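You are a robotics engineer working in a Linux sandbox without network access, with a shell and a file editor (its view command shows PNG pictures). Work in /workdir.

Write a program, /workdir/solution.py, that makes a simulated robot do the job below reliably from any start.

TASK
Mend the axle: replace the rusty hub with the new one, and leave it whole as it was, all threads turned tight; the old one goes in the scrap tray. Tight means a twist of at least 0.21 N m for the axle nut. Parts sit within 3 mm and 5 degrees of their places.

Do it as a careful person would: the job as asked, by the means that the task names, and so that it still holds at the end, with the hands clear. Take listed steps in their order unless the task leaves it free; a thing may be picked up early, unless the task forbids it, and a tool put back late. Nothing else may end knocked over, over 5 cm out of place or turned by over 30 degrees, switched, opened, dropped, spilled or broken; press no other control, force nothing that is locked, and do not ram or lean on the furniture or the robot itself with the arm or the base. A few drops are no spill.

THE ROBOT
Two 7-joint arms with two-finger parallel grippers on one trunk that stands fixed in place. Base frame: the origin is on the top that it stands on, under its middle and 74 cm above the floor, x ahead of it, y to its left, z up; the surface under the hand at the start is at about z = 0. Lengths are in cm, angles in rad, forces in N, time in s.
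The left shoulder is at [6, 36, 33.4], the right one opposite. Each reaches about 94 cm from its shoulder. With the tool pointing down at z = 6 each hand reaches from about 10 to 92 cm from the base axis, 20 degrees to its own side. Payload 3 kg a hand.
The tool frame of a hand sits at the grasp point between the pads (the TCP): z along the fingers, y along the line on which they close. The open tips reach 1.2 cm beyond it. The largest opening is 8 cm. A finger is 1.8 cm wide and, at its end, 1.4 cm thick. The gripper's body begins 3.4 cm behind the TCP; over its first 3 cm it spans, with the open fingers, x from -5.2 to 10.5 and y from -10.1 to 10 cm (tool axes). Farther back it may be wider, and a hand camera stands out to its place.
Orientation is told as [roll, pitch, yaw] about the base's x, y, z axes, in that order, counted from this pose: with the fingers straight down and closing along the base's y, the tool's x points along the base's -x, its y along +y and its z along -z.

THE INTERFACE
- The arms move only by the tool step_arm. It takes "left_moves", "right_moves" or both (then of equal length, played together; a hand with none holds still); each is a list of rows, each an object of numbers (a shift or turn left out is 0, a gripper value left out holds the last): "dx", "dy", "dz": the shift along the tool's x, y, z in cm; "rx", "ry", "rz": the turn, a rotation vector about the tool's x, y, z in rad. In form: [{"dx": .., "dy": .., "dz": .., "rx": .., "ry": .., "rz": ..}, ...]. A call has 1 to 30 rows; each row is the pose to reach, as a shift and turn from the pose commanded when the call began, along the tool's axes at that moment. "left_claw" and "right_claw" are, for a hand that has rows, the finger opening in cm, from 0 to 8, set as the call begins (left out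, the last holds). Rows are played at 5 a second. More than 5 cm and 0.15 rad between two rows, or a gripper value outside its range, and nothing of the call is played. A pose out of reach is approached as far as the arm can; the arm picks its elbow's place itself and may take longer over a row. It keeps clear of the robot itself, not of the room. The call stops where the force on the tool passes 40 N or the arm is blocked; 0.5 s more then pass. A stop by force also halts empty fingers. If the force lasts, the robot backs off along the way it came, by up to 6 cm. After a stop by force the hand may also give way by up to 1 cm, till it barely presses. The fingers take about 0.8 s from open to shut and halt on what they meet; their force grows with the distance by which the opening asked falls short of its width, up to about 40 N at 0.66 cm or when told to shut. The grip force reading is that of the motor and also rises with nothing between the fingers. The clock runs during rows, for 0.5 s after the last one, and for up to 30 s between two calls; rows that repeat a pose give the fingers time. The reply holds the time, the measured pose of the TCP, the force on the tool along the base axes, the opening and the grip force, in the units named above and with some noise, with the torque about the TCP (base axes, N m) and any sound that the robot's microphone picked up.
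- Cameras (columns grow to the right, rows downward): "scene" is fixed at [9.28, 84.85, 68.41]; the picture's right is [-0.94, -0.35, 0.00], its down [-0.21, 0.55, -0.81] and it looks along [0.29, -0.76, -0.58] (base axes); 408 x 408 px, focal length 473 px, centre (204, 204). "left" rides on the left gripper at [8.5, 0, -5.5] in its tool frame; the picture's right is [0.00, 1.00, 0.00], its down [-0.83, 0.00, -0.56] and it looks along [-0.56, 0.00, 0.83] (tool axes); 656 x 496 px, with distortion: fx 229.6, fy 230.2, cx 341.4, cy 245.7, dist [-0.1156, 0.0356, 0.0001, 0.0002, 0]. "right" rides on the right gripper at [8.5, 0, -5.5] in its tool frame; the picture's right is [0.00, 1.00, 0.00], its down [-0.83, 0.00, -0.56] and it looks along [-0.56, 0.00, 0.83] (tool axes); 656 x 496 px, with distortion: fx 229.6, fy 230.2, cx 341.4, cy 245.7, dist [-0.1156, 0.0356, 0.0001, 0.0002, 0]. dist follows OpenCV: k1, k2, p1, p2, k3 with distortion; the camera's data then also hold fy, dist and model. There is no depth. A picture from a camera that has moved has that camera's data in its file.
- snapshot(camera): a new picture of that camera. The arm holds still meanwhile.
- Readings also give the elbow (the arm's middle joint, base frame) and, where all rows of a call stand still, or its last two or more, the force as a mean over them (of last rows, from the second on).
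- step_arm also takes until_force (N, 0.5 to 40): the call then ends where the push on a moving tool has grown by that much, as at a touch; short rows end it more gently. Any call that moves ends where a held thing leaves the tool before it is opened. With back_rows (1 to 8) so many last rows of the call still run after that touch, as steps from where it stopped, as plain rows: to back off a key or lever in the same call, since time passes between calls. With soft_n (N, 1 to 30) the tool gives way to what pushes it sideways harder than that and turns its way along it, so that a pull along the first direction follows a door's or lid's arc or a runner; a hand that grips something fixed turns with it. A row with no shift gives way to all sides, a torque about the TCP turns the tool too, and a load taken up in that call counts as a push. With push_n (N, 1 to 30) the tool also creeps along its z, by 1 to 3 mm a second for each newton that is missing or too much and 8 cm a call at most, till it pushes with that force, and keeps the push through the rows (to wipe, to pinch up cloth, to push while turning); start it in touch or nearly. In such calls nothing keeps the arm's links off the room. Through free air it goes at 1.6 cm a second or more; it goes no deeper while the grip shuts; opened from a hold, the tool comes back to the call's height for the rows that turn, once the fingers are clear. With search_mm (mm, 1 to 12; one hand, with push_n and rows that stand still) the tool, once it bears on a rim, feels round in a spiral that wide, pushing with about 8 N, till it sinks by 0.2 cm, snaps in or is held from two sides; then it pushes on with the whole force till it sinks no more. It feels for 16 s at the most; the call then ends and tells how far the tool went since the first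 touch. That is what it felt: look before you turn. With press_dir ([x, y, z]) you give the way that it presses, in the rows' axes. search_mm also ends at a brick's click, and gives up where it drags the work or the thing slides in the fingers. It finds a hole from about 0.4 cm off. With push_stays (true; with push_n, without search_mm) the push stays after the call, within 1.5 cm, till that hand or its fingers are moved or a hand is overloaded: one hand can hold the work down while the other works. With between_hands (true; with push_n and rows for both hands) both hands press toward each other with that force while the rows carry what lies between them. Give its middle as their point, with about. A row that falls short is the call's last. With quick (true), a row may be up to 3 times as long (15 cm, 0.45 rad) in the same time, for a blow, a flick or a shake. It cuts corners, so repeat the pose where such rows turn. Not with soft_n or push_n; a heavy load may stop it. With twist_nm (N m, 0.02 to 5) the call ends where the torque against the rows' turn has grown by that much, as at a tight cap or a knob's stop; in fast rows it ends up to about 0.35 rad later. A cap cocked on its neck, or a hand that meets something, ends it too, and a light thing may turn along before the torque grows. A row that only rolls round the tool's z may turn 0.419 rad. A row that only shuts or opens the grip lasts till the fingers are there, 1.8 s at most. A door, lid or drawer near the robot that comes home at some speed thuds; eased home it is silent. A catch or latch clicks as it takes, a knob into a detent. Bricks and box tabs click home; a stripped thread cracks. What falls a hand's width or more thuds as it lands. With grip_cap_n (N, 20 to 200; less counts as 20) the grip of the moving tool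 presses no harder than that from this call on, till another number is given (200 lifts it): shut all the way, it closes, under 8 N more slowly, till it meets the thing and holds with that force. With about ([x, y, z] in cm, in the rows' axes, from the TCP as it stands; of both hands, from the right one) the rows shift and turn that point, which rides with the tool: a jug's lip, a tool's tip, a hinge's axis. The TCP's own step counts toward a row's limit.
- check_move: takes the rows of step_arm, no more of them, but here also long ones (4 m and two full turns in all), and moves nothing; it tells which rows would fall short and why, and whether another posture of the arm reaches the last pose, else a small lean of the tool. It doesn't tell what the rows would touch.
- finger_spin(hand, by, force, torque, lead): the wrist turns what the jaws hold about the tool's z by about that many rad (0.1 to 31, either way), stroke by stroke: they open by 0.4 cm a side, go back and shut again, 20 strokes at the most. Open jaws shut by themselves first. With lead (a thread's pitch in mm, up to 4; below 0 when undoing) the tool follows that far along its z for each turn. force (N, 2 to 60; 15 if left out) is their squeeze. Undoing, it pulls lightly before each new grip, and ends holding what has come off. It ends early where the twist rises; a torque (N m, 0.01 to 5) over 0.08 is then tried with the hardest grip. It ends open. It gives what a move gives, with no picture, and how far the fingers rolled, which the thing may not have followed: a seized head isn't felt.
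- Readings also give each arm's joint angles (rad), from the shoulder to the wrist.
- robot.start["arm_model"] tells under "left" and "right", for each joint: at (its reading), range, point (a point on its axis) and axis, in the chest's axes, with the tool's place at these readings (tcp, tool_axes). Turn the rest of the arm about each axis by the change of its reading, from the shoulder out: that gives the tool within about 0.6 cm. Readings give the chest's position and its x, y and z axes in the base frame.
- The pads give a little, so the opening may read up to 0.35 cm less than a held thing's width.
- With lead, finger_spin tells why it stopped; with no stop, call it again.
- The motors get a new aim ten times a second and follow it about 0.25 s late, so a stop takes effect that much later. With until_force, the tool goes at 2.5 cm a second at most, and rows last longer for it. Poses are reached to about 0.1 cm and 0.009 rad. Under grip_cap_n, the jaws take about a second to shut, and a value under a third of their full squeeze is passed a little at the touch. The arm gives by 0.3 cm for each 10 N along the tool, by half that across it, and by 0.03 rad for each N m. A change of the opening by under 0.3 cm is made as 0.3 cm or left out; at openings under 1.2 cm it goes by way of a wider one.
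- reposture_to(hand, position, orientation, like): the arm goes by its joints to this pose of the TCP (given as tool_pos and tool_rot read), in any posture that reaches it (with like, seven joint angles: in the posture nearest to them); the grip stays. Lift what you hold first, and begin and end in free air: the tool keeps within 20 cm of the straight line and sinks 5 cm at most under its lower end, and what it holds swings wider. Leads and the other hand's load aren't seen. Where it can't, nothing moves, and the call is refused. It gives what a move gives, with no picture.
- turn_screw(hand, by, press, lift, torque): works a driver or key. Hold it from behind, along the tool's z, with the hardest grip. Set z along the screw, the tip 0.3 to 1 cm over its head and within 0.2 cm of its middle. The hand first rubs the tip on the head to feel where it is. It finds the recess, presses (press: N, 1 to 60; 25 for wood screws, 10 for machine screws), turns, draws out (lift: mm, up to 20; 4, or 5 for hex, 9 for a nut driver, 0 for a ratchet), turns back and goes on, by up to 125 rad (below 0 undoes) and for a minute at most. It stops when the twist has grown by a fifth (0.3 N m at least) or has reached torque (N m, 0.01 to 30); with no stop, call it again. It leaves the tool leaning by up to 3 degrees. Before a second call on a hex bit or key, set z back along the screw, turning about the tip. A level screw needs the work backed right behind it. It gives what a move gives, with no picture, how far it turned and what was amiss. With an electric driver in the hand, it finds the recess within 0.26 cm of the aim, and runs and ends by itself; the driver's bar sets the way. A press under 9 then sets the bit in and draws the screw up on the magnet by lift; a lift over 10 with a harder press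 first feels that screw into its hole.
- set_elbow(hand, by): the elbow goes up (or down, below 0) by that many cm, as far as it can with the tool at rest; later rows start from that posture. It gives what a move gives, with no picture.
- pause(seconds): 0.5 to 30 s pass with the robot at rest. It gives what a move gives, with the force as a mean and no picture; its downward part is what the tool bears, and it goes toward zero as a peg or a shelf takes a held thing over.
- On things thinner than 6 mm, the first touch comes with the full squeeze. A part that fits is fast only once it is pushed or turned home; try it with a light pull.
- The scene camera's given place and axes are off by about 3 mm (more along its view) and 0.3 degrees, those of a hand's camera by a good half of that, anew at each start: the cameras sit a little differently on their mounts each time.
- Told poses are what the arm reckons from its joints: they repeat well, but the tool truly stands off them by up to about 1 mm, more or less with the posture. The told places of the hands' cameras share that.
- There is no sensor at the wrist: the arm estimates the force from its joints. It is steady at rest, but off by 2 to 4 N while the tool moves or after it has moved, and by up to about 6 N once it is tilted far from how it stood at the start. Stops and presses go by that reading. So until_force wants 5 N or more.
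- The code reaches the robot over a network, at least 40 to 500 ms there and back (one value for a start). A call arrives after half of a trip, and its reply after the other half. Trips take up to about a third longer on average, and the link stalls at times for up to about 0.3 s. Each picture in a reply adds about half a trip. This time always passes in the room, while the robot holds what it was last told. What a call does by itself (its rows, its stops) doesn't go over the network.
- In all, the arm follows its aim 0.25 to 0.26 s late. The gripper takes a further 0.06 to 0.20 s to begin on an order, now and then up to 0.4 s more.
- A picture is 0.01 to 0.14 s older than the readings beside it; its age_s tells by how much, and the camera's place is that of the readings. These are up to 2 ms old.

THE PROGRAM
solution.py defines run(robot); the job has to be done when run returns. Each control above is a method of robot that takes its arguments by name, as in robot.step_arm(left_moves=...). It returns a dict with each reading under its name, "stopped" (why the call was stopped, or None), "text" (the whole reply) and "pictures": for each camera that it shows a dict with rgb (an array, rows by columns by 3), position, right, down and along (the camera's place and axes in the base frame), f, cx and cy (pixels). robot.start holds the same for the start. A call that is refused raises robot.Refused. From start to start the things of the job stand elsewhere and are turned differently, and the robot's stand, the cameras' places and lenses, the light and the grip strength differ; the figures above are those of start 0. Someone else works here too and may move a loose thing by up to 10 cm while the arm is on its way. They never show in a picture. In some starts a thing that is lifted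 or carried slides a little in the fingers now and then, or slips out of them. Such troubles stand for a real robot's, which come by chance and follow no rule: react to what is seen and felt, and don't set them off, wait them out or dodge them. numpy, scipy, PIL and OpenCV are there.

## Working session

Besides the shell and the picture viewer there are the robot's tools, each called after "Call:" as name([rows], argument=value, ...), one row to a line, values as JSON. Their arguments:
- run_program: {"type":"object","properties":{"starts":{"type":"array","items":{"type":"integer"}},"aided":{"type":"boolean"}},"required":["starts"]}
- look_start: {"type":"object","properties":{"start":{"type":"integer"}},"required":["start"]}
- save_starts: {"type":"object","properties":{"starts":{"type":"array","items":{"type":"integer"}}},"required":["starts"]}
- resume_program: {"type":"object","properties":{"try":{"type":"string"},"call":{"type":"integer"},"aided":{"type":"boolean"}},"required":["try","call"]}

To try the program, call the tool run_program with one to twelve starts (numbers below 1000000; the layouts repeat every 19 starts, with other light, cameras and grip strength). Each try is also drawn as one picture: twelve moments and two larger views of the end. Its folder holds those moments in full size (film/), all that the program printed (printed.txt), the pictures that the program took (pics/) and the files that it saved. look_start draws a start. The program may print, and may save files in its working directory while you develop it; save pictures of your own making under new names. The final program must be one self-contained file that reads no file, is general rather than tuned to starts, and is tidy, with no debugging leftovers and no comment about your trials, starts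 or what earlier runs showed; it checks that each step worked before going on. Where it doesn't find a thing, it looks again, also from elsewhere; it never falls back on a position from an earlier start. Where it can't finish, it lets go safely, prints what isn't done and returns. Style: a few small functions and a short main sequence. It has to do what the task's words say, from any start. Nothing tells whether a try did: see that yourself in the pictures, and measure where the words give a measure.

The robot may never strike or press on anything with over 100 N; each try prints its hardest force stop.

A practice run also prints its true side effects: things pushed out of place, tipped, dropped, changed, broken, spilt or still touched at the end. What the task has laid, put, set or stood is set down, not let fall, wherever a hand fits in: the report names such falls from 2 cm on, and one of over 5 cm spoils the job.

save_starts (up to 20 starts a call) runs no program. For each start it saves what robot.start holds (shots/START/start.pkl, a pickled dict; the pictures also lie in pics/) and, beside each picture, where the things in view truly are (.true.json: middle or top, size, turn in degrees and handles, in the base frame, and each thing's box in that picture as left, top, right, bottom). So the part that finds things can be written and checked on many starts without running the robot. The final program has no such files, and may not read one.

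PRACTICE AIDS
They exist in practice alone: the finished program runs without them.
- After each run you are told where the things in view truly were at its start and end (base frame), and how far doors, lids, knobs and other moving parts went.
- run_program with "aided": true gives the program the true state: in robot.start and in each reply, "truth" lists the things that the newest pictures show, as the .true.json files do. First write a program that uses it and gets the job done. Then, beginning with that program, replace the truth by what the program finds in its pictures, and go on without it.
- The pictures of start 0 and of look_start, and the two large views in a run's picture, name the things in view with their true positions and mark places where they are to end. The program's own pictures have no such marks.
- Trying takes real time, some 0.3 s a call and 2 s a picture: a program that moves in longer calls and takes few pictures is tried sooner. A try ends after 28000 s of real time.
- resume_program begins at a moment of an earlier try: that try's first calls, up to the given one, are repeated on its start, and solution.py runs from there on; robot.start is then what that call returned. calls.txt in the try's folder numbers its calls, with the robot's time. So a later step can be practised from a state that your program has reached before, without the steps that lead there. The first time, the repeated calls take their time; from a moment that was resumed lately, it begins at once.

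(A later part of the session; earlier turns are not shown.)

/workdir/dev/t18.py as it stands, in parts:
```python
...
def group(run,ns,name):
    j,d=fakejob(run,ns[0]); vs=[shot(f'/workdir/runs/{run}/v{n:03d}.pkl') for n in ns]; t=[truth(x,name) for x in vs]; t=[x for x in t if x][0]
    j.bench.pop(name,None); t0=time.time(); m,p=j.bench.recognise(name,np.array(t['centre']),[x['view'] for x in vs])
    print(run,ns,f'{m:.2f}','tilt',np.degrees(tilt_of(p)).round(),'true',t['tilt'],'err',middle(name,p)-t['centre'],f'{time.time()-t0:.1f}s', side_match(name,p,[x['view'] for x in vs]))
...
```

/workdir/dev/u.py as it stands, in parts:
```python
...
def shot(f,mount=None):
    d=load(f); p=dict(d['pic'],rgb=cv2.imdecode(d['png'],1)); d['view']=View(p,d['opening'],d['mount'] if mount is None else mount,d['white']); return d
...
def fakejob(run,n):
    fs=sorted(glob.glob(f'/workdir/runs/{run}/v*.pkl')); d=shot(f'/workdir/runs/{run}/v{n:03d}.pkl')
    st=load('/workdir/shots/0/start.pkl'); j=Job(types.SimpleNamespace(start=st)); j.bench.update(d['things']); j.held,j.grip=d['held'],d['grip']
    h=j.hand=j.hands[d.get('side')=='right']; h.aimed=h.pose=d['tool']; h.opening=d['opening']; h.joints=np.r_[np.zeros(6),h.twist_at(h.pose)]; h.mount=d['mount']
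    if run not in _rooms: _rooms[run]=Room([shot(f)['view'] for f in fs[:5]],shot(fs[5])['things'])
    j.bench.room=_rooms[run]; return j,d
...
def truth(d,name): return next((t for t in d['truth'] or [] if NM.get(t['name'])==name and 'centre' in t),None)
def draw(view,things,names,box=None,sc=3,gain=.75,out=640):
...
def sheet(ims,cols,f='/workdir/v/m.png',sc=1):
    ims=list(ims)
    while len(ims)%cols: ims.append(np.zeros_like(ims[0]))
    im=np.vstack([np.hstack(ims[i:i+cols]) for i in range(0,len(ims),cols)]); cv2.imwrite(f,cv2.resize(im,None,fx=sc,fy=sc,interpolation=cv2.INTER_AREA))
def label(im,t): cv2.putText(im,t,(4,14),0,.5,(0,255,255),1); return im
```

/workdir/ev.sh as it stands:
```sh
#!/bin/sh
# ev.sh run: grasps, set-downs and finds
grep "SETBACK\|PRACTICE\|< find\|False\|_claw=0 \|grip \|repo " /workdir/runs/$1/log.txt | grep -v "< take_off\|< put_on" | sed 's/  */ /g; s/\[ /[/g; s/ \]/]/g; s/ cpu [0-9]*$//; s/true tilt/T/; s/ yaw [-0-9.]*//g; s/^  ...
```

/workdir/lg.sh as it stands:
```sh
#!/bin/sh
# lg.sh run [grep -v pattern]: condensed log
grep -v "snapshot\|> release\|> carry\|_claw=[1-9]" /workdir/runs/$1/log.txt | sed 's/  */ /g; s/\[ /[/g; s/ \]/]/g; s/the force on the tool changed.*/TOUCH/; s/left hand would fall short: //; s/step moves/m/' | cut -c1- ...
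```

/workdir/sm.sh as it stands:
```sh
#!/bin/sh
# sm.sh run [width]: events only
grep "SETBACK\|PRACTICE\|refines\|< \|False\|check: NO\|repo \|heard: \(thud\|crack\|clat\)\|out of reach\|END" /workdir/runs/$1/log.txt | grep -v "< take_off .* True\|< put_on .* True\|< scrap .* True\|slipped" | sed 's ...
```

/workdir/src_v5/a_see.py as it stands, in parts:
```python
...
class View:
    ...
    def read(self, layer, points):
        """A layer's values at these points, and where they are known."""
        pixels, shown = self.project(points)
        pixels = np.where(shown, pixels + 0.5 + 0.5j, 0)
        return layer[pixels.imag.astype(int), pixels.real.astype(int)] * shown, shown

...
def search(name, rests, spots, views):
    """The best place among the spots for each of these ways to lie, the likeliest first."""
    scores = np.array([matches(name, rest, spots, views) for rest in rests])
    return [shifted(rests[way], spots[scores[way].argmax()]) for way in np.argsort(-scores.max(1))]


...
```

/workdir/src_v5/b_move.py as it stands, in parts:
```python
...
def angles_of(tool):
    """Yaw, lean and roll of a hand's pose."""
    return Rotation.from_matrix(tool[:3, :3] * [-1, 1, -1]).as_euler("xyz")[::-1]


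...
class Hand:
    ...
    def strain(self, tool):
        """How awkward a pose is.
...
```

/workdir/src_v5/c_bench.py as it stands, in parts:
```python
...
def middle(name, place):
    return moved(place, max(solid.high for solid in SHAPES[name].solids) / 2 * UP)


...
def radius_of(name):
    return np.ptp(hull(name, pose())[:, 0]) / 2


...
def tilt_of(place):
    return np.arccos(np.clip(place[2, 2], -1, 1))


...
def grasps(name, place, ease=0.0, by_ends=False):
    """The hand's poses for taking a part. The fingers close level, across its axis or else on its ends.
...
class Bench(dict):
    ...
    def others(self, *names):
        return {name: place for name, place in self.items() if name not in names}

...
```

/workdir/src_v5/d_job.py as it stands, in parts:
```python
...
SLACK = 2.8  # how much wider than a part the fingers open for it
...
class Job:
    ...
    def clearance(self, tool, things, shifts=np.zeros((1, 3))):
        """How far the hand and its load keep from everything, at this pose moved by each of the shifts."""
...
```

Call:
run_program(starts=[12,13,14,15,16,17,18,20,22,24,26,28], aided=true)

```text
start 12: the program ran to its end; ended at 1570 s after 851 calls; force stops 0; side effects: none; picture: runs/037_start12/film.png
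truly, at the start (base frame, cm): new hub middle [38.2, 48.4, 2.6], turned 155.0 degrees; dust cap middle [35.0, 14.0, 13.7], turned -90.0 degrees; rusty hub middle [35.0, 14.0, 8.8], turned -90.0 degrees; scrap tray top [22.5, -9.5, 0.4], turned -84.0 degrees; wheel hub leaflet middle [60.0, 42.1, 13.3], turned -92.0 degrees
truly, at the end (base frame, cm): new hub middle [38.2, 48.4, 2.6], turned 155.0 degrees; thrust spacer middle [35.0, 14.0, 11.9], turned -90.0 degrees; axle nut middle [42.2, -8.1, 1.5], turned 136.0 degrees; dust cap middle [51.5, 6.0, 2.2], turned -101.0 degrees; rusty hub middle [35.0, 14.0, 8.8], turned -90.0 degrees; scrap tray top [22.3, -7.0, 0.4], turned -82.0 degrees; scrap tray middle [22.3, -7.0, 1.8], turned -82.0 degrees
nut: it slipped out of the fingers
nut: it slipped out of the fingers
nut: it is no longer there
nut: it is no longer there
nut: the fingers did not get hold of it
nut: it is no longer there
nut: the fingers did not get hold of it
nut: the fingers met something
nut: the fingers did not get hold of it
nut: the fingers met something
Stopped: it did not work in several tries. Not done: take_off nut, take_off spacer, scrap rusty hub, put_on new hub, put_on spacer, put_on nut, put_on cap

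start 13: the program ran to its end; ended at 1104 s after 522 calls; force stops 0; side effects: none; picture: runs/037_start13/film.png
truly, at the start (base frame, cm): new hub middle [28.2, 31.8, 2.6], turned 18.0 degrees; dust cap middle [35.0, 9.0, 13.7], turned -90.0 degrees; rusty hub middle [35.0, 9.0, 8.8], turned -90.0 degrees; scrap tray top [23.8, -14.3, 0.4], turned -68.0 degrees; wheel hub leaflet middle [56.0, 25.6, 13.3], turned -84.0 degrees
truly, at the end (base frame, cm): 
cap: it slipped out of the fingers
spacer: it slipped out of the fingers
rusty hub: it slipped out of the fingers
spacer: it slipped out of the fingers
spacer: it slipped out of the fingers
spacer: no hand can get at it
spacer: no hand can get at it
spacer: no hand can get at it
spacer: no hand can get at it
spacer: no hand can get at it
spacer: no hand can get at it
spacer: no hand can get at it
spacer: no hand can get at it
Stopped: it did not work in several tries. Not done: put_on spacer, put_on nut, put_on cap

start 14: the program ran to its end; ended at 822 s after 337 calls; force stops 0; side effects: none; picture: runs/037_start14/film.png
truly, at the start (base frame, cm): new hub middle [38.1, 27.4, 2.6], turned 88.0 degrees; dust cap middle [35.0, 9.0, 13.7], turned -90.0 degrees; rusty hub middle [35.0, 9.0, 8.8], turned -90.0 degrees; wheel hub leaflet middle [57.0, 28.6, 13.3], turned -91.0 degrees; rust loosener can middle [68.0, -34.0, 11.0], turned -110.0 degrees; brake cleaner can middle [69.0, -43.0, 9.8], turned -78.0 degrees
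truly, at the end (base frame, cm): new hub middle [38.1, 27.4, 2.6], turned 88.0 degrees; thrust spacer middle [16.9, -7.5, 0.5], turned -179.0 degrees; dust cap middle [46.4, -7.4, 2.2], turned -79.0 degrees; rusty hub middle [35.9, -6.2, 3.2], turned -48.0 degrees; scrap tray top [31.9, -20.3, 0.4], turned -78.0 degrees
spacer: it slipped out of the fingers
rusty hub: it slipped out of the fingers
rusty hub: the fingers met something
rusty hub: the fingers met something
rusty hub: the fingers met something
rusty hub: the fingers met something
rusty hub: the fingers met something
rusty hub: the fingers met something
rusty hub: no hand can get at it
rusty hub: no hand can get at it
rusty hub: no hand can get at it
Stopped: it did not work in several tries. Not done: scrap rusty hub, put_on new hub, put_on spacer, put_on nut, put_on cap

start 15: the program ran to its end; ended at 1066 s after 398 calls; force stops 0; side effects: none; picture: runs/037_start15/film.png
truly, at the start (base frame, cm): new hub middle [29.9, 24.9, 2.6], turned 113.0 degrees; dust cap middle [35.0, 4.0, 13.7], turned -90.0 degrees; rusty hub middle [35.0, 4.0, 8.8], turned -90.0 degrees; scrap tray top [41.9, -22.8, 0.4], turned -127.0 degrees; rust loosener can middle [68.0, -39.0, 11.0], turned -110.0 degrees; wheel hub leaflet middle [54.7, 22.3, 13.3], turned -93.0 degrees; brake cleaner can middle [69.0, -48.0, 9.8], turned -78.0 degrees; oil bottle middle [68.0, -69.0, 11.2], turned -82.0 degrees
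truly, at the end (base frame, cm): new hub middle [29.9, 24.9, 2.6], turned 113.0 degrees; thrust spacer middle [35.0, 4.0, 11.9], turned -90.0 degrees; axle nut middle [40.3, 12.0, 1.7], turned 27.0 degrees; dust cap middle [24.1, -12.4, 2.2], turned -175.0 degrees; rusty hub middle [35.0, 4.0, 8.8], turned -90.0 degrees; scrap tray top [41.9, -22.8, 0.4], turned -127.0 degrees; scrap tray middle [41.9, -22.8, 1.8], turned -127.0 degrees; rust loosener can middle [68.0, -39.0, 11.0], turned -110.0 degrees
cap: it slipped out of the fingers
cap: it slipped out of the fingers
nut: it slipped out of the fingers
nut: no hand can get at it
Stopped: the nut was not found. Not done: take_off nut, take_off spacer, scrap rusty hub, put_on new hub, put_on spacer, put_on nut, put_on cap

start 16: the program ran to its end; ended at 1062 s after 474 calls; force stops 0; side effects: wh worn was dropped, not set down; picture: runs/037_start16/film.png
truly, at the start (base frame, cm): new hub middle [34.7, 38.3, 2.6], turned -39.0 degrees; dust cap middle [35.0, 9.0, 13.7], turned -90.0 degrees; rusty hub middle [35.0, 9.0, 8.8], turned -90.0 degrees; scrap tray top [40.1, -18.9, 0.4], turned -91.0 degrees; wheel hub leaflet middle [60.8, 41.8, 13.3], turned -98.0 degrees; scrap tray middle [40.1, -18.9, 1.8], turned -91.0 degrees
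truly, at the end (base frame, cm): new hub middle [34.7, 38.3, 2.6], turned -39.0 degrees; thrust spacer middle [39.2, 55.5, 0.5], turned -13.0 degrees; axle nut middle [22.9, -6.1, 0.7], turned -143.0 degrees; dust cap middle [52.8, 1.5, 2.2], turned 125.0 degrees; rusty hub middle [39.5, -11.0, 3.0], turned 111.0 degrees; scrap tray top [39.8, -23.7, 0.4], turned -88.0 degrees; scrap tray middle [39.8, -23.7, 1.8], turned -88.0 degrees; rust loosener can middle [68.0, -34.0, 11.0], turned -110.0 degrees
cap: it slipped out of the fingers
cap: it slipped out of the fingers
cap: it is no longer there
cap: it slipped out of the fingers
cap: it slipped out of the fingers
nut: it slipped out of the fingers
rusty hub: it slipped out of the fingers
Stopped: the rusty hub was not found. Not done: scrap rusty hub, put_on new hub, put_on spacer, put_on nut, put_on cap

start 17: the program ran to its end; ended at 1069 s after 379 calls; force stops 0; side effects: none; picture: runs/037_start17/film.png
truly, at the start (base frame, cm): new hub middle [25.5, 31.3, 2.6], turned -37.0 degrees; dust cap middle [35.0, 4.0, 13.7], turned -90.0 degrees; rusty hub middle [35.0, 4.0, 8.8], turned -90.0 degrees; scrap tray top [48.2, -14.6, 0.4], turned -129.0 degrees; rust loosener can middle [68.0, -39.0, 11.0], turned -110.0 degrees; brake cleaner can middle [69.0, -48.0, 9.8], turned -78.0 degrees; wheel hub leaflet middle [59.6, 24.0, 13.3], turned -96.0 degrees; oil bottle middle [68.0, -69.0, 11.2], turned -82.0 degrees
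truly, at the end (base frame, cm): new hub middle [35.0, 4.0, 8.8], turned -89.0 degrees; dust cap middle [35.0, 4.0, 13.7], turned -78.0 degrees; rusty hub middle [47.6, -14.2, 3.0], turned -129.0 degrees; scrap tray top [48.1, -14.6, 0.4], turned -129.0 degrees; scrap tray middle [48.1, -14.6, 1.8], turned -129.0 degrees; wheel hub leaflet middle [59.8, 24.0, 13.3], turned -96.0 degrees
nut: it slipped out of the fingers
spacer: it slipped out of the fingers
rusty hub: it slipped out of the fingers
new hub: it slipped out of the fingers
spacer: it slipped out of the fingers
spacer: it slipped out of the fingers
spacer: it slipped out of the fingers
The axle is mended.

start 18: the program ran to its end; ended at 747 s after 336 calls; force stops 0; side effects: wh nut on the floor; picture: runs/037_start18/film.png
truly, at the start (base frame, cm): new hub middle [11.1, 19.0, 2.6], turned -7.0 degrees; dust cap middle [30.0, 4.0, 13.7], turned -90.0 degrees; rusty hub middle [30.0, 4.0, 8.8], turned -90.0 degrees; scrap tray top [38.4, -17.6, 0.4], turned -87.0 degrees; wheel hub leaflet middle [52.6, 18.4, 13.3], turned -76.0 degrees; rust loosener can middle [63.0, -39.0, 11.0], turned -110.0 degrees; brake cleaner can middle [64.0, -48.0, 9.8], turned -78.0 degrees; scrap tray middle [38.4, -17.6, 1.8], turned -87.0 degrees
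truly, at the end (base frame, cm): new hub middle [11.1, 19.0, 2.6], turned -7.0 degrees; thrust spacer middle [30.0, 4.0, 11.9], turned -90.0 degrees; dust cap middle [22.1, -14.5, 2.2], turned -54.0 degrees; rusty hub middle [30.0, 4.0, 8.8], turned -90.0 degrees; scrap tray top [38.4, -17.6, 0.4], turned -87.0 degrees; scrap tray middle [38.4, -17.6, 1.8], turned -87.0 degrees; rust loosener can middle [63.0, -39.0, 11.0], turned -110.0 degrees; brake cleaner can middle [64.0, -48.0, 9.8], turned -78.0 degrees
cap: it slipped out of the fingers
nut: it slipped out of the fingers
nut: it slipped out of the fingers
nut: the hand met something
nut: it slipped out of the fingers
Stopped: the nut was not found. Not done: take_off nut, take_off spacer, scrap rusty hub, put_on new hub, put_on spacer, put_on nut, put_on cap

start 20: the program ran to its end; ended at 1526 s after 692 calls; force stops 1, the hardest at 61 N; side effects: none; picture: runs/037_start20/film.png
truly, at the start (base frame, cm): new hub middle [26.6, 41.8, 2.6], turned -60.0 degrees; dust cap middle [30.0, 9.0, 13.7], turned -90.0 degrees; rusty hub middle [30.0, 9.0, 8.8], turned -90.0 degrees; scrap tray top [19.1, -15.2, 0.4], turned -118.0 degrees; wheel hub leaflet middle [52.1, 39.7, 13.3], turned -86.0 degrees; rust loosener can middle [63.0, -34.0, 11.0], turned -110.0 degrees
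truly, at the end (base frame, cm): new hub middle [26.6, 41.8, 2.6], turned -60.0 degrees; thrust spacer middle [39.1, -20.3, 0.5], turned -131.0 degrees; axle nut middle [43.1, -14.6, 0.7], turned 34.0 degrees; rusty hub middle [33.5, -26.1, 3.0], turned 5.0 degrees; scrap tray top [20.5, -27.8, 0.4], turned -154.0 degrees; scrap tray middle [20.5, -27.8, 1.7], turned -154.0 degrees; rust loosener can middle [63.0, -34.0, 11.0], turned -110.0 degrees; brake cleaner can middle [64.0, -43.0, 9.8], turned -78.0 degrees
nut: it slipped out of the fingers
spacer: it slipped out of the fingers
spacer: it slipped out of the fingers
rusty hub: it slipped out of the fingers
rusty hub: it slipped out of the fingers
rusty hub: it is no longer there
rusty hub: it is no longer there
Stopped: the rusty hub was not found. Not done: scrap rusty hub, put_on new hub, put_on spacer, put_on nut, put_on cap

start 22: the program ran to its end; ended at 1598 s after 779 calls; force stops 0; side effects: none; picture: runs/037_start22/film.png
truly, at the start (base frame, cm): new hub middle [24.3, 32.6, 2.6], turned -122.0 degrees; dust cap middle [30.0, 9.0, 13.7], turned -90.0 degrees; rusty hub middle [30.0, 9.0, 8.8], turned -90.0 degrees; scrap tray top [41.4, -12.4, 0.4], turned -96.0 degrees; wheel hub leaflet middle [52.3, 32.9, 13.3], turned -85.0 degrees; scrap tray middle [41.4, -12.4, 1.8], turned -96.0 degrees; rust loosener can middle [63.0, -34.0, 11.0], turned -110.0 degrees
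truly, at the end (base frame, cm): new hub middle [30.0, 9.0, 8.8], turned -178.0 degrees; dust cap middle [30.0, 9.0, 13.7], turned -69.0 degrees; rusty hub middle [41.4, -11.8, 3.0], turned -79.0 degrees; scrap tray top [41.5, -12.1, 0.4], turned -98.0 degrees; scrap tray middle [41.5, -12.1, 1.8], turned -98.0 degrees; wheel hub leaflet middle [52.3, 32.9, 13.3], turned -85.0 degrees
nut: it slipped out of the fingers
nut: the fingers met something
nut: it slipped out of the fingers
nut: it slipped out of the fingers
nut: it slipped out of the fingers
spacer: it slipped out of the fingers
nut: it slipped out of the fingers
nut: it slipped out of the fingers
nut: no hand can get at it
nut: the fingers met something
nut: it is no longer there
The axle is mended.

start 24: the program ran to its end; ended at 1194 s after 485 calls; force stops 0; side effects: none; picture: runs/037_start24/film.png
truly, at the start (base frame, cm): new hub middle [44.6, 18.3, 2.6], turned -105.0 degrees; dust cap middle [27.6, 6.4, 13.7], turned -135.0 degrees; rusty hub middle [27.6, 6.4, 8.8], turned -135.0 degrees; scrap tray top [24.2, -17.2, 0.4], turned -100.0 degrees; wheel hub leaflet middle [63.6, 4.7, 13.3], turned -133.0 degrees
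truly, at the end (base frame, cm): new hub middle [27.5, 6.4, 8.8], turned -45.0 degrees; dust cap middle [27.6, 6.4, 13.7], turned -100.0 degrees; rusty hub middle [24.2, -17.1, 3.0], turned -144.0 degrees; scrap tray top [24.2, -17.2, 0.4], turned -100.0 degrees; scrap tray middle [24.2, -17.2, 1.8], turned -100.0 degrees; wheel hub leaflet middle [63.6, 4.7, 13.3], turned -133.0 degrees; rust loosener can middle [20.5, -47.4, 11.0], turned -155.0 degrees; brake cleaner can middle [14.8, -54.4, 9.8], turned -123.0 degrees
spacer: it slipped out of the fingers
new hub: it slipped out of the fingers
spacer: it slipped out of the fingers
spacer: it slipped out of the fingers
spacer: it slipped out of the fingers
cap: it slipped out of the fingers
cap: the fingers met something
cap: it slipped out of the fingers
cap: it slipped out of the fingers
The axle is mended.

start 26: the program ran to its end; ended at 832 s after 336 calls; force stops 0; side effects: none; picture: runs/037_start26/film.png
truly, at the start (base frame, cm): new hub middle [29.5, 34.3, 2.6], turned 39.0 degrees; dust cap middle [30.0, 9.0, 13.7], turned -90.0 degrees; rusty hub middle [30.0, 9.0, 8.8], turned -90.0 degrees; scrap tray top [35.9, -15.4, 0.4], turned -102.0 degrees; wheel hub leaflet middle [55.4, 32.7, 13.3], turned -94.0 degrees; rust loosener can middle [63.0, -34.0, 11.0], turned -110.0 degrees
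truly, at the end (base frame, cm): new hub middle [29.5, 34.3, 2.6], turned 39.0 degrees; thrust spacer middle [42.3, -4.5, 0.5], turned -76.0 degrees; axle nut middle [36.5, 56.4, 0.7], turned -80.0 degrees; dust cap middle [45.9, -1.4, 2.2], turned -125.0 degrees; rusty hub middle [35.1, -0.7, 5.0], turned -87.0 degrees; scrap tray top [35.9, -15.4, 0.4], turned -102.0 degrees; scrap tray middle [35.9, -15.4, 1.8], turned -102.0 degrees; wheel hub leaflet middle [55.4, 32.7, 13.3], turned -94.0 degrees; rust loosener can middle [63.0, -34.0, 11.0], turned -110.0 degrees
spacer: it slipped out of the fingers
rusty hub: it slipped out of the fingers
Stopped: the rusty hub was not found. Not done: scrap rusty hub, put_on new hub, put_on spacer, put_on nut, put_on cap

start 28: the program ran to its end; ended at 1190 s after 551 calls; force stops 0; side effects: none; picture: runs/037_start28/film.png
truly, at the start (base frame, cm): new hub middle [33.5, 40.9, 2.6], turned 100.0 degrees; dust cap middle [30.0, 19.0, 13.7], turned -90.0 degrees; rusty hub middle [30.0, 19.0, 8.8], turned -90.0 degrees; wheel hub leaflet middle [56.3, 30.8, 13.3], turned -89.0 degrees; rust loosener can middle [63.0, -24.0, 11.0], turned -110.0 degrees
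truly, at the end (base frame, cm): new hub middle [30.0, 19.0, 8.8], turned 0.0 degrees; thrust spacer middle [30.0, 18.9, 11.9], turned -104.0 degrees; axle nut middle [44.2, 13.4, 0.7], turned -141.0 degrees; dust cap middle [37.6, 2.3, 2.2], turned -101.0 degrees; rusty hub middle [19.9, -10.0, 3.0], turned -57.0 degrees; scrap tray top [19.9, -10.1, 0.4], turned -121.0 degrees
nut: it slipped out of the fingers
nut: it slipped out of the fingers
spacer: it slipped out of the fingers
nut: no hand can get at it
nut: no hand can get at it
nut: no hand can get at it
nut: no hand can get at it
nut: no hand can get at it
nut: no hand can get at it
nut: no hand can get at it
nut: no hand can get at it
nut: no hand can get at it
nut: no hand can get at it
Stopped: it did not work in several tries. Not done: put_on nut, put_on cap
```

```bash
cd /workdir && cat > dev/t42.py <<'EOF'
import glob,re,collections
tot=collections.Counter(); held=collections.Counter(); n=0
for f in sorted(glob.glob('/workdir/runs/0[12]*/log.txt')+glob.glob('/workdir/runs/03*/log.txt')):
    L=open(f).read().split('\n'); who=None; n+=1
    for i,l in enumerate(L):
        m=re.search(r'> take (cap|nut|spacer|rusty hub|new hub)',l)
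        if m: who=m.group(1); held[who]+=1; start=i
        if 'held thing left the tool' in l and not any('PRACTICE' in x for x in L[max(0,i-3):i+1]):
            tot[who]+=1; ctx=[x.split('>')[1].split()[0] for x in L[start:i] if '> ' in x][-1]
            print(f.split('/')[3],who,ctx,re.sub(' +',' ',l)[:75])
print(n,tot,held)
EOF
python3 dev/t42.py
```

```text
021_start9 nut let_go  91 643.7 step moves=3 [29.81 19.06 17.93] [ 0. 0.01 -0.22] F [ 0. -1. -1.]
021_start9 nut let_go 112 670.1 step moves=3 [29.91 18.97 17.58] [ 0. -0. 0.84] F [-0. -1. -1.] o
021_start9 nut let_go 132 696.1 step moves=3 [29.84 19.07 17.94] [ 0. 0.01 -0.21] F [-0. -1. -0.]
025_start40 nut slide_on 149 393.0 step moves=17 [31.14 -1.92 7.94] [ 0. -0.01 -0.92] F [-2. 0. 3.] 
028_start59 nut set_down  61 305.6 step moves=20 [27.02 -4.98 6.35] [ 0. 0. -0.76] F [-1. -1. 0.] op
032_start57 new hub set_down  90 154.8 step moves=24 [38.55 25.26 14.47] [ 0. 0.33 -1.52] F [-1. 1. -2.]
033_start82 new hub slide_on 122 360.5 step moves=24 [33.89 22.59 13.42] [-0.01 0.65 -1.57] F [-0. 1. 2.
033_start93 nut set_down  61 316.4 step moves=20 [40.43 19.01 3.13] [-0. 0. 0.2] F [-1. 1. -1.] op 0
033_start94 new hub slide_on 124 386.2 step moves=10 [11.13 19.04 41.85] [-0.01 0.64 -0.12] F [ 1. -1. -
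033_start94 new hub slide_on 196 532.2 step moves=24 [41.41 47.64 24.76] [-0. 0.64 0.66] F [-1. 0. -2.] 
034_start102 nut slide_on 158 487.6 step moves=24 [32.9 27.8 12.25] [ 0. -0. -0.39] F [-2. 0. -2.] op
034_start106 nut set_down  59 284.8 step moves=19 [47.49 12.04 8.59] [0.01 0.01 0.82] F [-1. 2. 1.] o
034_start79 nut set_down  60 298.2 step moves=24 [ 26.36 -21.09 6.13] [ 0. -0. -0.78] F [-2. -0. -1.
034_start79 new hub slide_on 133 429.1 step moves=21 [25.76 26.24 10.33] [ 0. 0.66 -0.85] F [-1. -2. -0.
034_start94 spacer slide_on 150 447.0 step moves=24 [49.19 50.47 24.35] [ 0. -0. 0.88] F [-1. -0. -1.] 
034_start94 spacer slide_on 176 482.3 step moves=24 [47.89 47.63 24.02] [-0. -0. -0.46] F [-2. 0. -0.] 
035_start10 nut take 225 553.2 step moves=11 [56.6 -1.48 8.99] [-0. 0.56 -2.03] F [2. 0. 1.] op 
035_start5 nut take 285 618.7 step moves=13 [58.03 32.95 5.22] [ 0. -0. -1.13] F [ 0. -1. 1.] o
036_start1 nut take 209 511.2 step moves=2 [29.96 9.12 17.94] [-0.01 0. 1.58] F [ 1. -0. 1.] op
036_start1 nut set_down 447 940.8 stepR moves=24 [49.31 -3.05 2.89] [-0. 0. 1.59] F [ 1. 2. -1.] op
036_start5 nut take 303 663.5 step moves=7 [58.92 37.47 4.67] [-0. 0.01 -0.91] F [-2. -2. 0.] o
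037_start24 cap slide_on 449 1132.9 step moves=24 [44.52 19.03 7.54] [ 0.01 0. -0.53] F [-0. -0. -1.
105 Counter({'nut': 14, 'new hub': 5, 'spacer': 2, 'cap': 1}) Counter({'nut': 322, 'cap': 300, 'spacer': 105, 'new hub': 68, 'rusty hub': 62})
```

```bash
cd /workdir && for s in 13 15 22 28 14; do echo "== $s"; ./ev.sh 037_start$s 120 | grep -B2 "no hand can" | head -4; done; cat > dev/t43.py <<'EOF'
exec(open('/workdir/dev/u.py').read())
import re
def last_state(run,pat):
    L=open(f'/workdir/runs/{run}/log.txt').read().split('\n'); i=next(i for i,l in enumerate(L) if pat in l); n=int(L[i].split()[0])
    ns=[int(f[-7:-4]) for f in sorted(glob.glob(f'/workdir/runs/{run}/v*.pkl'))]
    return next(k for k in ns if k>n), [k for k in ns if k<=n][-3:]
ims=[]
for s,name in ((13,'spacer'),(15,'nut'),(22,'nut'),(28,'nut'),(14,'rusty hub')):
    run=f'037_start{s}'; n,prev=last_state(run,'no hand can'); j,d=fakejob(run,n); b=j.bench
    if name not in b: print(s,'missing'); continue
    print('==',s,name,middle(name,b[name]),np.degrees(tilt_of(b[name])).round(),{k:b[k][:3,3].round().tolist() for k in b if k!=name and b[k][2,3]<1})
    for h in j.hands:
        j.hand=h; h.opening=min(8,2*radius_of(name)+SLACK); h.joints=np.zeros(7); best=[]
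        for ease in np.arange(-1.3,1.31,0.1):
            for t in grasps(name,b[name],ease):
                best.append((j.clearance(t,b.others(name))[0].round(1),round(h.strain(t),1),*angles_of(t)[:2].round(1)))
        best=sorted(set(best),reverse=True); print(h.side,[tuple(map(float,x)) for x in best if x[1]<6][:5])
    v=shot(f'/workdir/runs/{run}/v{prev[-2]:03d}.pkl')['view']; ims.append(label(draw(v,b,[name],sc=1.4,out=420),str(s)))
sheet(ims,3)
EOF
python3 dev/t43.py
```

```text
== 13
273 repo [59.99 24.02 43.04] [0. 0. 0.] op 1.6 q [0.4 -0. -0.2 1.9 -0. 1.3 0.2] 
300 < find spacer [41.65 22.14 0.51] tilt 0 ERR [1.25 -24.36 0.01] T 180
308 SETBACK no hand can get at it
311 measure spacer False m=0.00 at [41.65 22.14 0.51] tilt 0 ERR [1.25 -24.36 0.01] T 180
== 15
191 SETBACK it slipped out of the fingers
213 < find nut [40.3 12.06 1.62] tilt 0 ERR [0. 0.06 -0.08] T 0
220 SETBACK no hand can get at it
== 22
442 repo [60.02 23.99 43.] [-0. -0. -0.] op 1.61 q [0.1 -0. 0.1 1.9 0. 1.3 0.2] 
518 < find nut [42.6 -3.73 1.39] tilt 90 ERR [-0.3 0.97 -0.51] T 90
524 SETBACK no hand can get at it
== 28
318 GRASPR [46. -8.47 1.41] [0.01 0. 0.2] op 3.43 
323 grip spacer True e=0.80 at [29.89 19.15 16.88] tilt 1 ERR [-0.01 0.15 -0.02] T 0
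334 SETBACK no hand can get at it
342 SETBACK no hand can get at it
== 14
271 SETBACK the fingers met something
287 < find rusty hub [35.98 -6.25 3.31] tilt 14 ERR [0.08 -0.05 0.11] T 14
293 SETBACK no hand can get at it
295 measure rusty hub False m=0.00 at [35.98 -6.25 3.31] tilt 14 ERR [0.08 -0.05 0.11] T 14
== 13 spacer [41.65 22.14  0.51] 0.0 {'tray': [24.0, -14.0, 0.0], 'axle': [35.0, 9.0, 0.0], 'nut': [46.0, -19.0, 0.0], 'cap': [41.0, -8.0, 0.0], 'rusty hub': [24.0, -14.0, 0.0]}
left [(-1.0, 3.5, -0.0, -0.2), (-1.1, 2.6, -0.0, -0.1), (-1.3, 3.3, 0.4, -0.2), (-1.5, 4.5, 0.4, -0.4), (-1.5, 4.4, -0.0, -0.3)]
right [(-1.0, 0.7, -0.0, -0.2), (-1.1, 0.7, -0.0, -0.1), (-1.3, 0.4, 0.4, -0.2), (-1.5, 1.3, 0.4, -0.4), (-1.5, 0.7, -0.0, -0.3)]
== 15 nut [40.3  12.06  1.62] 0.0 {'tray': [41.0, -23.0, -0.0], 'new hub': [30.0, 25.0, 1.0], 'axle': [35.0, 4.0, -0.0], 'cap': [24.0, -12.0, -0.0]}
left [(-3.0, 2.9, -0.1, -0.2), (-3.0, 2.1, -0.1, -0.1), (-3.0, 1.3, -0.1, 0.0), (-3.0, 0.5, -0.1, 0.1), (-3.1, 3.7, -0.1, -0.3)]
right [(-3.0, 0.7, -0.1, 0.1), (-3.0, 0.7, -0.1, 0.0), (-3.0, 0.7, -0.1, -0.1), (-3.0, 0.7, -0.1, -0.2), (-3.1, 1.1, -0.1, -0.3)]
== 22 nut [42.6  -3.73  1.39] 90.0 {'rusty hub': [41.0, -12.0, 0.0], 'tray': [41.0, -12.0, -0.0], 'axle': [30.0, 9.0, 0.0], 'cap': [24.0, -11.0, -0.0]}
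left [(-0.9, 5.4, 1.7, 0.1), (-0.9, 2.4, -1.4, -0.3), (-0.9, 1.6, -1.4, -0.2), (-0.9, 0.9, -1.4, -0.1), (-1.0, 3.1, -1.4, -0.4)]
right [(-0.9, 3.8, -1.4, -0.1), (-0.9, 3.8, -1.4, -0.2), (-0.9, 3.8, -1.4, -0.3), (-0.9, 0.7, 1.7, 0.3), (-0.9, 0.7, 1.7, 0.2)]
== 28 nut [44.13 13.34  0.72] 0.0 {'tray': [20.0, -10.0, 0.0], 'rusty hub': [20.0, -10.0, 0.0], 'axle': [30.0, 19.0, 0.0], 'cap': [38.0, 2.0, 0.0]}
left [(-1.6, 1.0, -1.9, 0.9), (-1.7, 1.0, -1.9, 0.8), (-1.7, 1.0, -1.9, 0.7), (-1.8, 2.6, 0.2, -0.2), (-2.0, 3.9, 0.2, -0.4)]
right [(-1.8, 0.6, 0.2, -0.2), (-1.9, 1.9, 0.2, -0.4), (-2.2, 4.8, -3.0, 0.7), (-2.2, 0.5, 0.2, -0.1), (-2.4, 5.3, -3.0, 0.8)]
== 14 rusty hub [35.98 -6.25  3.31] 14.0 {'new hub': [38.0, 27.0, 0.0], 'tray': [32.0, -20.0, -0.0], 'axle': [35.0, 9.0, 0.0], 'nut': [38.0, 56.0, 0.0], 'cap': [47.0, -8.0, -0.0], 'spacer': [17.0, -8.0, 0.0]}
left [(2.9, 0.3, -1.4, 0.4), (2.9, 0.3, -1.4, 0.3), (2.8, 4.5, 1.8, 0.1), (2.8, 4.2, 1.8, -0.0), (2.8, 4.2, 1.8, -0.1)]
right [(2.9, 5.9, -1.4, 0.4), (2.9, 5.5, -1.4, 0.3), (2.8, 5.1, -1.4, 0.2), (2.8, 4.6, -1.4, 0.1), (2.8, 4.1, -1.4, 0.0)]
```

View /workdir/v/m.png

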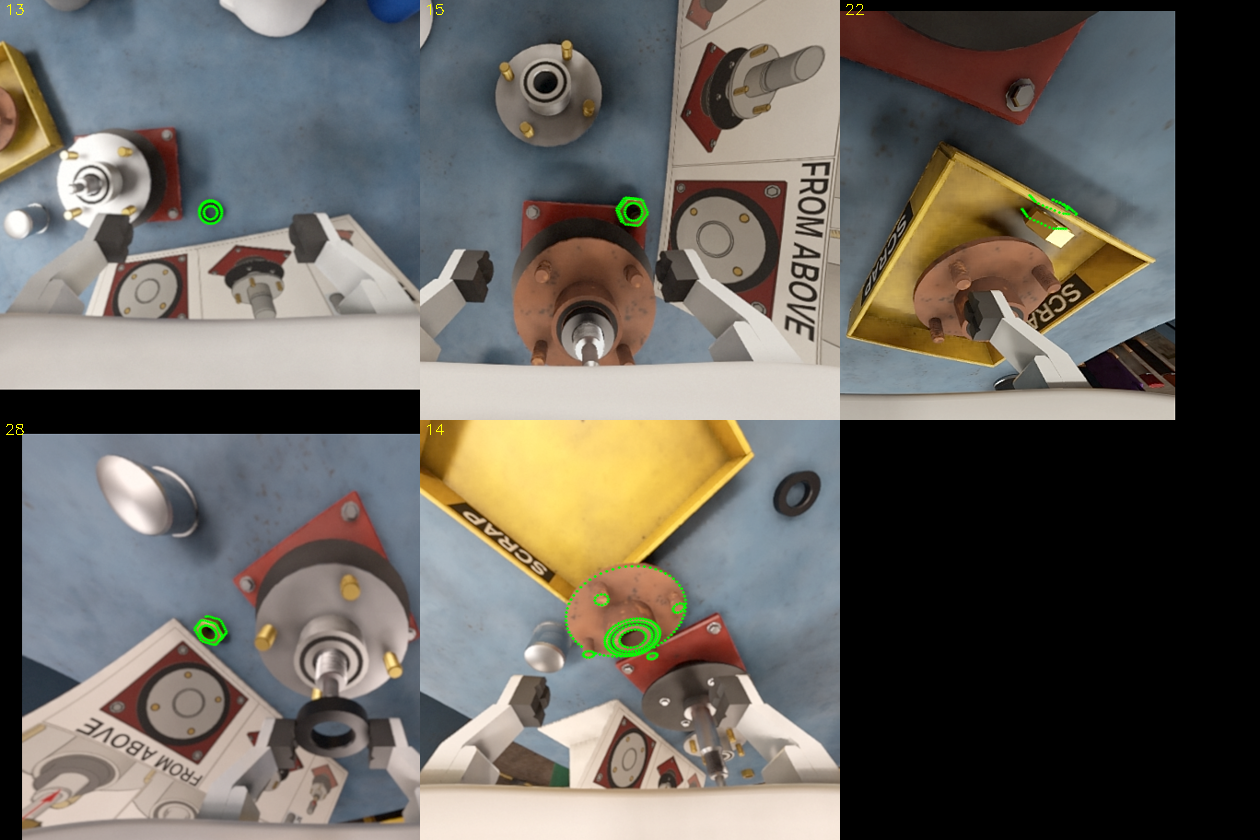

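```bash
cd /workdir && for s in 16 20 26; do echo "== $s"; ./sm.sh 037_start$s 130 | sed -n '/DROP rusty/,$p' | grep -v "check: NO" | head -14; done; ./lg.sh 037_start20 170 | grep -B6 -A2 "passed\|force on the tool p" | head -24; cat > dev/t44.py <<'EOF'
exec(open('/workdir/dev/u.py').read())
ims=[]
for s in (16,20,26):
    run=f'037_start{s}'; L=open(f'/workdir/runs/{run}/log.txt').read().split('\n'); i=[i for i,l in enumerate(L) if '> find rusty' in l][-1]; n=int(L[i].split()[0])
    ns=[k for k in [int(f[-7:-4]) for f in sorted(glob.glob(f'/workdir/runs/{run}/v*.pkl'))] if k>n][:3]
    for k in ns:
        d=shot(f'/workdir/runs/{run}/v{k:03d}.pkl'); t=truth(d,'rusty hub'); print(s,k,d['stack'][-1],t and (t['centre'],t['tilt']))
        ims.append(label(draw(d['view'],d['things'],['tray'],box=(90,0,496),out=420),f'{s} {k}'))
sheet(ims,3)
EOF
python3 dev/t44.py
```

```text
== 16
306 DROP rusty hub at [37.45 2.2 19.13]
324 refines [39.5 -14. 0.] => 0.27 [39.51 -11.07 3.4] 3
333 refines [41.5 -6.5 0.] => 0.09 [40.68 -7.22 6.06] 3
342 refines [34.44 -11.83 0.16] => 0.15 [35.9 -11.83 6.21] 3
366 refines [38.5 -7. 0.] => 0.11 [36.75 -6.98 6.16] 3
375 refines [37.94 -11.87 0.16] => 0.24 [39.31 -11.33 2.85] 3
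384 refines [42. -12.5 0.] => 0.25 [39.65 -11.22 2.89] 3
410 refines [33.5 -2. 0.] => 0.00 [34.37 -2. 4.88] 3
419 refines [36.5 -1. 0.] => 0.00 [37.31 1.08 6.36] 3
428 refines [41. 0. 0.] => 0.02 [38.26 1.21 5.92] 3
455 refines [39.5 -12. 0.] => 0.26 [39.51 -11.06 3.37] 3
464 refines [40.5 -4.5 0.] => 0.13 [39.15 -6.1 5.98] 3
473 refines [41. -7. 0.] => 0.10 [39.25 -6.72 6.1] 3
473 SETBACK the rusty hub was not found
== 20
247 DROP rusty hub at [29.22 3.63 20.3]
269 refines [23.11 -9.7 0.48] => 0.32 [23.42 -10.17 3.14] 3
278 refines [26.5 -12. 0.] => 0.26 [23.8 -10.29 2.54] 3
289 refines [26. -14.5 0.] => 0.16 [24.34 -11.49 2.5] 3
319 refines [23.95 -12.4 0.48] => 0.36 [23.95 -11.05 3.09] 3
329 refines [21. -11.5 0.] => 0.37 [24. -11.07 3.28] 3
329 < find rusty hub None at [24. -11.07 3.28] tilt 0 ERR [-0.1 0.03 0.38] T 172
340 DROP rusty hub at [22.15 -12.58 8.37]
362 refines [22.63 -11.7 0.48] => 0.33 [23.4 -12.13 2.62] 3
373 refines [22.33 -15.5 0.48] => 0.38 [23.94 -12.54 3.12] 3
383 refines [19.5 -12. 0.] => 0.20 [20.94 -12.52 6.05] 3
414 refines [25. -14. 0.] => 0.32 [26.04 -14.9 2.56] 3
423 refines [25.54 -11.54 0.48] => 0.30 [26.25 -14.86 2.76] 3
432 refines [22.23 -9.24 0.48] => 0.16 [23.62 -12.32 6.11] 3
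== 26
156 DROP rusty hub at [33.9 -2.19 14.36]
173 refines [35. 0. 0.] => 0.20 [36.95 -2.19 2.61] 3
182 refines [36. -2.5 0.] => 0.21 [36.51 -1.65 2.64] 3
191 refines [39. -3.5 0.] => 0.22 [36.5 -1.74 2.56] 3
214 refines [36.61 2.04 4.94] => 0.28 [35.39 -0.74 3.47] 3
223 refines [33. -3. 0.] => 0.22 [32.3 -0.19 5.99] 3
232 refines [38.5 0. 0.] => 0.23 [36.66 -2. 2.65] 3
272 refines [31.5 0. 0.] => 0.20 [32.39 -1.69 6.09] 3
281 refines [30.5 -2.5 0.] => 0.22 [32.19 -1.09 6.1] 3
290 refines [39. 3. 0.] => 0.14 [37.01 2.29 6.86] 3
316 refines [35.5 -1.5 0.] => 0.21 [36.54 -1.62 2.64] 3
325 refines [36.02 2.17 4.95] => 0.26 [34.87 -0.45 3.88] 3
335 refines [40.5 -2. 0.] => 0.15 [38.23 -1.45 6.03] 3
335 SETBACK the rusty hub was not found
16 314 find ([39.5, -11.0, 3.0], 171)
16 317 look_round ([39.5, -11.0, 3.0], 171)
16 320 look_round ([39.5, -11.0, 3.0], 171)
20 527 find ([30.8, -20.4, 3.0], 170)
20 530 look_round ([30.8, -20.4, 3.0], 170)
20 533 look_round ([30.8, -20.4, 3.0], 170)
26 164 find ([35.1, -0.7, 5.0], 9)
26 167 look_round ([35.1, -0.7, 5.0], 9)
26 170 look_round ([35.1, -0.7, 5.0], 9)
```

View /workdir/v/m.png

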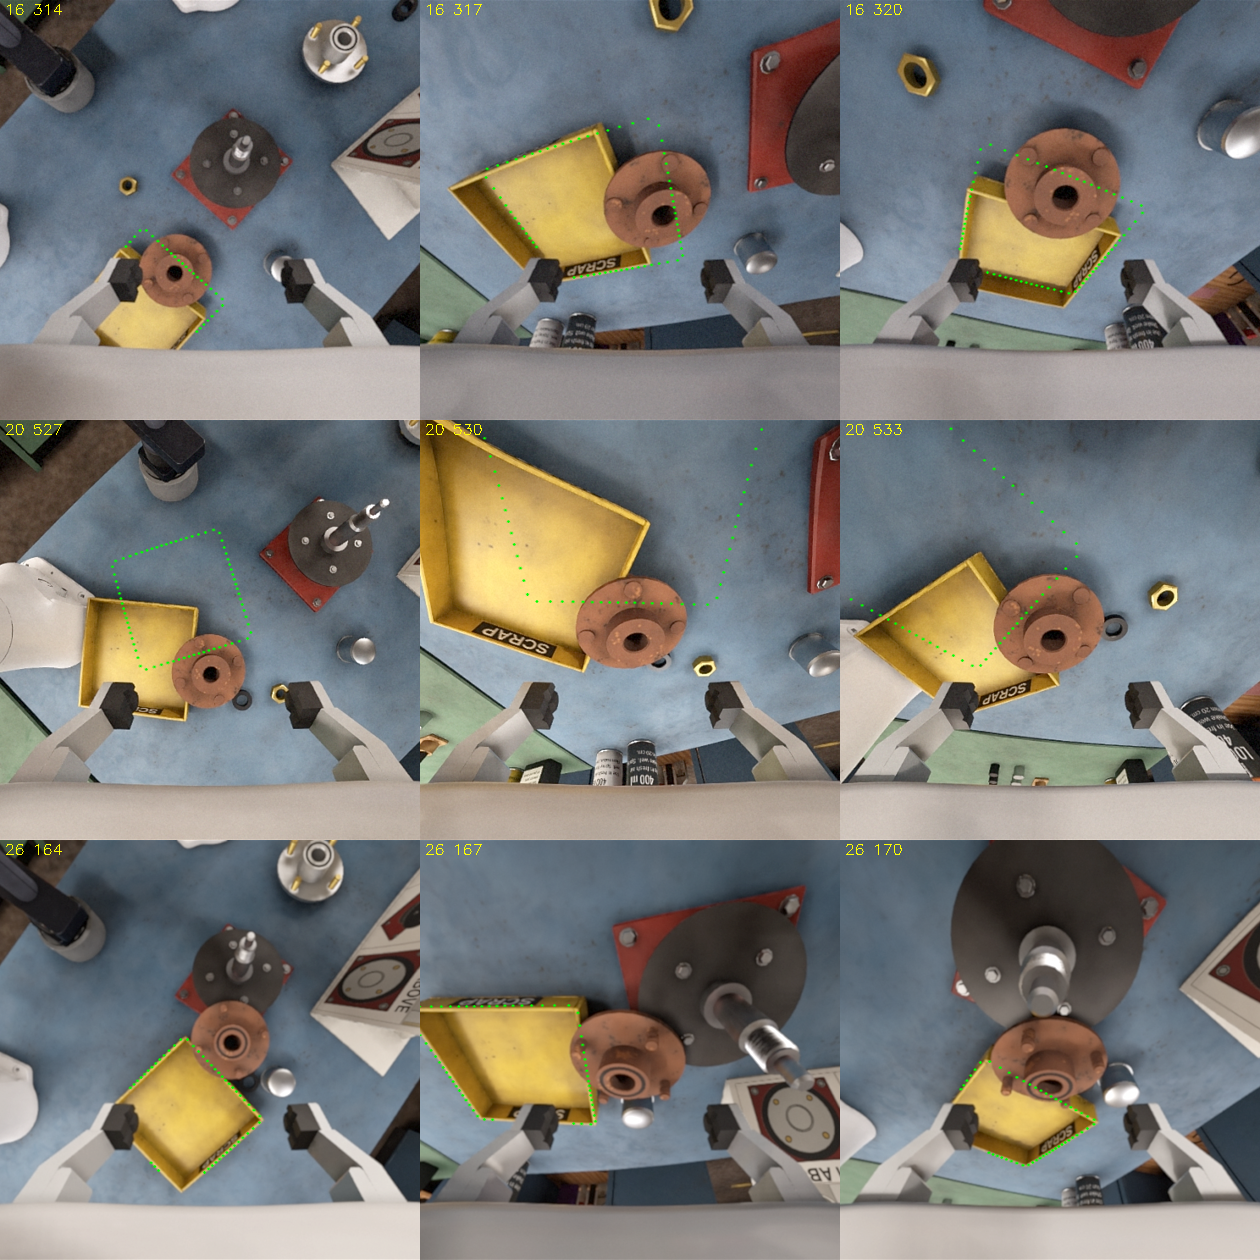

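```bash
cd /workdir && ./ev.sh 037_start12 125 | sed -n '/DROP nut/,$p' | head -50; ./lg.sh 037_start20 170 | sed -n '/^ *329 /,/^ *345 /p' | grep -v "> "; grep -n "61 N\|passed" runs/037_start20/log.txt runs/037_start20/calls.txt | cut -c1-220
```

```text
63 PRACTICE DROP nut at [36.27 12.03 18.23]
65 SETBACK it slipped out of the fingers
144 < find nut [37.75 -7.46 1.32] tilt 90 ERR [0.15 0.04 -0.18] T 90
159 GRASP [37.59 -7.21 1.46] [0. -0. 0.12] op 1.36 
162 PRACTICE DROP nut at [41.39 -8.36 3.08]
164 SETBACK it slipped out of the fingers
169 repo [60.02 24. 42.95] [-0. 0. 0.] op 2.94 q [0.1 -0. 0.2 1.9 0. 1.3 0.2] 
313 < find nut [23.93 -18.21 1.83] tilt 90 ERR [-18.27 -10.11 0.33] T 90
326 measure nut False m=0.00 at [22.64 -19.55 1.85] tilt 90 ERR [-19.56 -11.45 0.35] T 90
326 SETBACK it is no longer there
338 measure nut False m=0.16 at [21.65 -18.49 1.79] tilt 90 ERR [-20.55 -10.39 0.29] T 90
338 SETBACK it is no longer there
428 < find nut [25.98 -17.04 1.88] tilt 90 ERR [-16.22 -8.94 0.38] T 90
441 GRASPR [24.66 -17.8 1.72] [0. 0. 0.13] op 0.41 
441 SETBACK the fingers did not get hold of it
457 measure nut False m=0.11 at [25.06 -16.91 1.57] tilt 90 ERR [-17.14 -8.81 0.07] T 90
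457 SETBACK it is no longer there
545 < find nut [22.21 -16.57 2.03] tilt 90 ERR [-19.99 -8.47 0.53] T 90
564 GRASPR [20.75 -17.37 2.02] [0. 0.4 0.13] op 0.41 
564 SETBACK the fingers did not get hold of it
658 < find nut [26.16 -15.03 2.26] tilt 90 ERR [-16.04 -6.93 0.76] T 90
674 SETBACK the fingers met something
694 GRASP [27.97 -15.36 1.98] [0. -0. 0.13] op 0.41 
694 SETBACK the fingers did not get hold of it
699 repo [60.03 23.89 43.01] [-0. 0. -0.] op 2.0 q [0.2 -0. 0.1 1.8 0. 1.3 0.2] 
772 repo [59.96 23.96 42.96] [-0. -0. -0.] op 7.99 q [-0. -0. 0.2 1.9 0. 1.3 0.2] 
837 < find nut [28.52 3.76 1.91] tilt 90 ERR [-13.68 11.86 0.41] T 90
850 SETBACK the fingers met something
329 785.3 < find rusty hub None at [24. -11.07 3.28] yaw 75 tilt 0 ERR [-0.1 0.03 0.38] true tilt 172 yaw 46.0 cpu 114
331 801.7 stepR moves=19 [24.02 -11.03 9.12] [-0.01 0.65 1.32] F [-1. 1. 2.] op 8.0 q [1.2 0.2 -0.1 2.6 -0.2 1. -0.1] 
332 801.7 measure rusty hub True m=0.32 at [24.03 -11.34 3.29] yaw 44 tilt 0 ERR [-0.17 -0.14 0.39] true tilt 172 yaw 46.0
333 804.1 stepR moves=6 [24.01 -11.27 9.14] [0. 0.65 0.77] F [-2. -1. 0.] op 8.0 
334 806.8 stepR moves=10 force=8 [24.03 -11.29 5.5] [0. 0.65 0.77] F [-1. -1. 2.] op 8.0 
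335 806.8 measure rusty hub True m=0.31 at [24.06 -11.24 3.36] yaw 29 tilt 0 ERR [-0.14 -0.04 0.46] true tilt 172 yaw 46.0
336 808.8 stepR moves=4 [24.1 -11.23 5.56] [0.01 0.65 0.5] F [1. 1. -0.] op 8.0 
337 810.6 stepR moves=1 _claw=0 [24.09 -11.19 5.53] [-0. 0.65 0.5] F [-0. 3. 0.] op 5.86 
338 811.7 stepR moves=2 [24.04 -11.2 7.08] [0. 0.65 0.51] F [-1. -1. -12.] op 5.78 
340 811.7 PRACTICE DROP rusty hub at [22.15 -12.58 8.37]
342 815.6 stepR moves=7 [21.82 -12.89 8.06] [-0.01 0.64 0.72] F [1. 2. -2.] op 0.0 practice: it left the tool
342 815.6 SETBACK it slipped out of the fingers
344 818.2 stepR moves=3 [21.78 -12.96 12.07] [-0.01 0.64 0.72] F [-0. 1. -1.] op 1.6 
345 820.7 stepR moves=9 [21.95 -12.96 42.98] [-0. 0.64 0.72] F [-0. 2. -2.] op 1.6 
```

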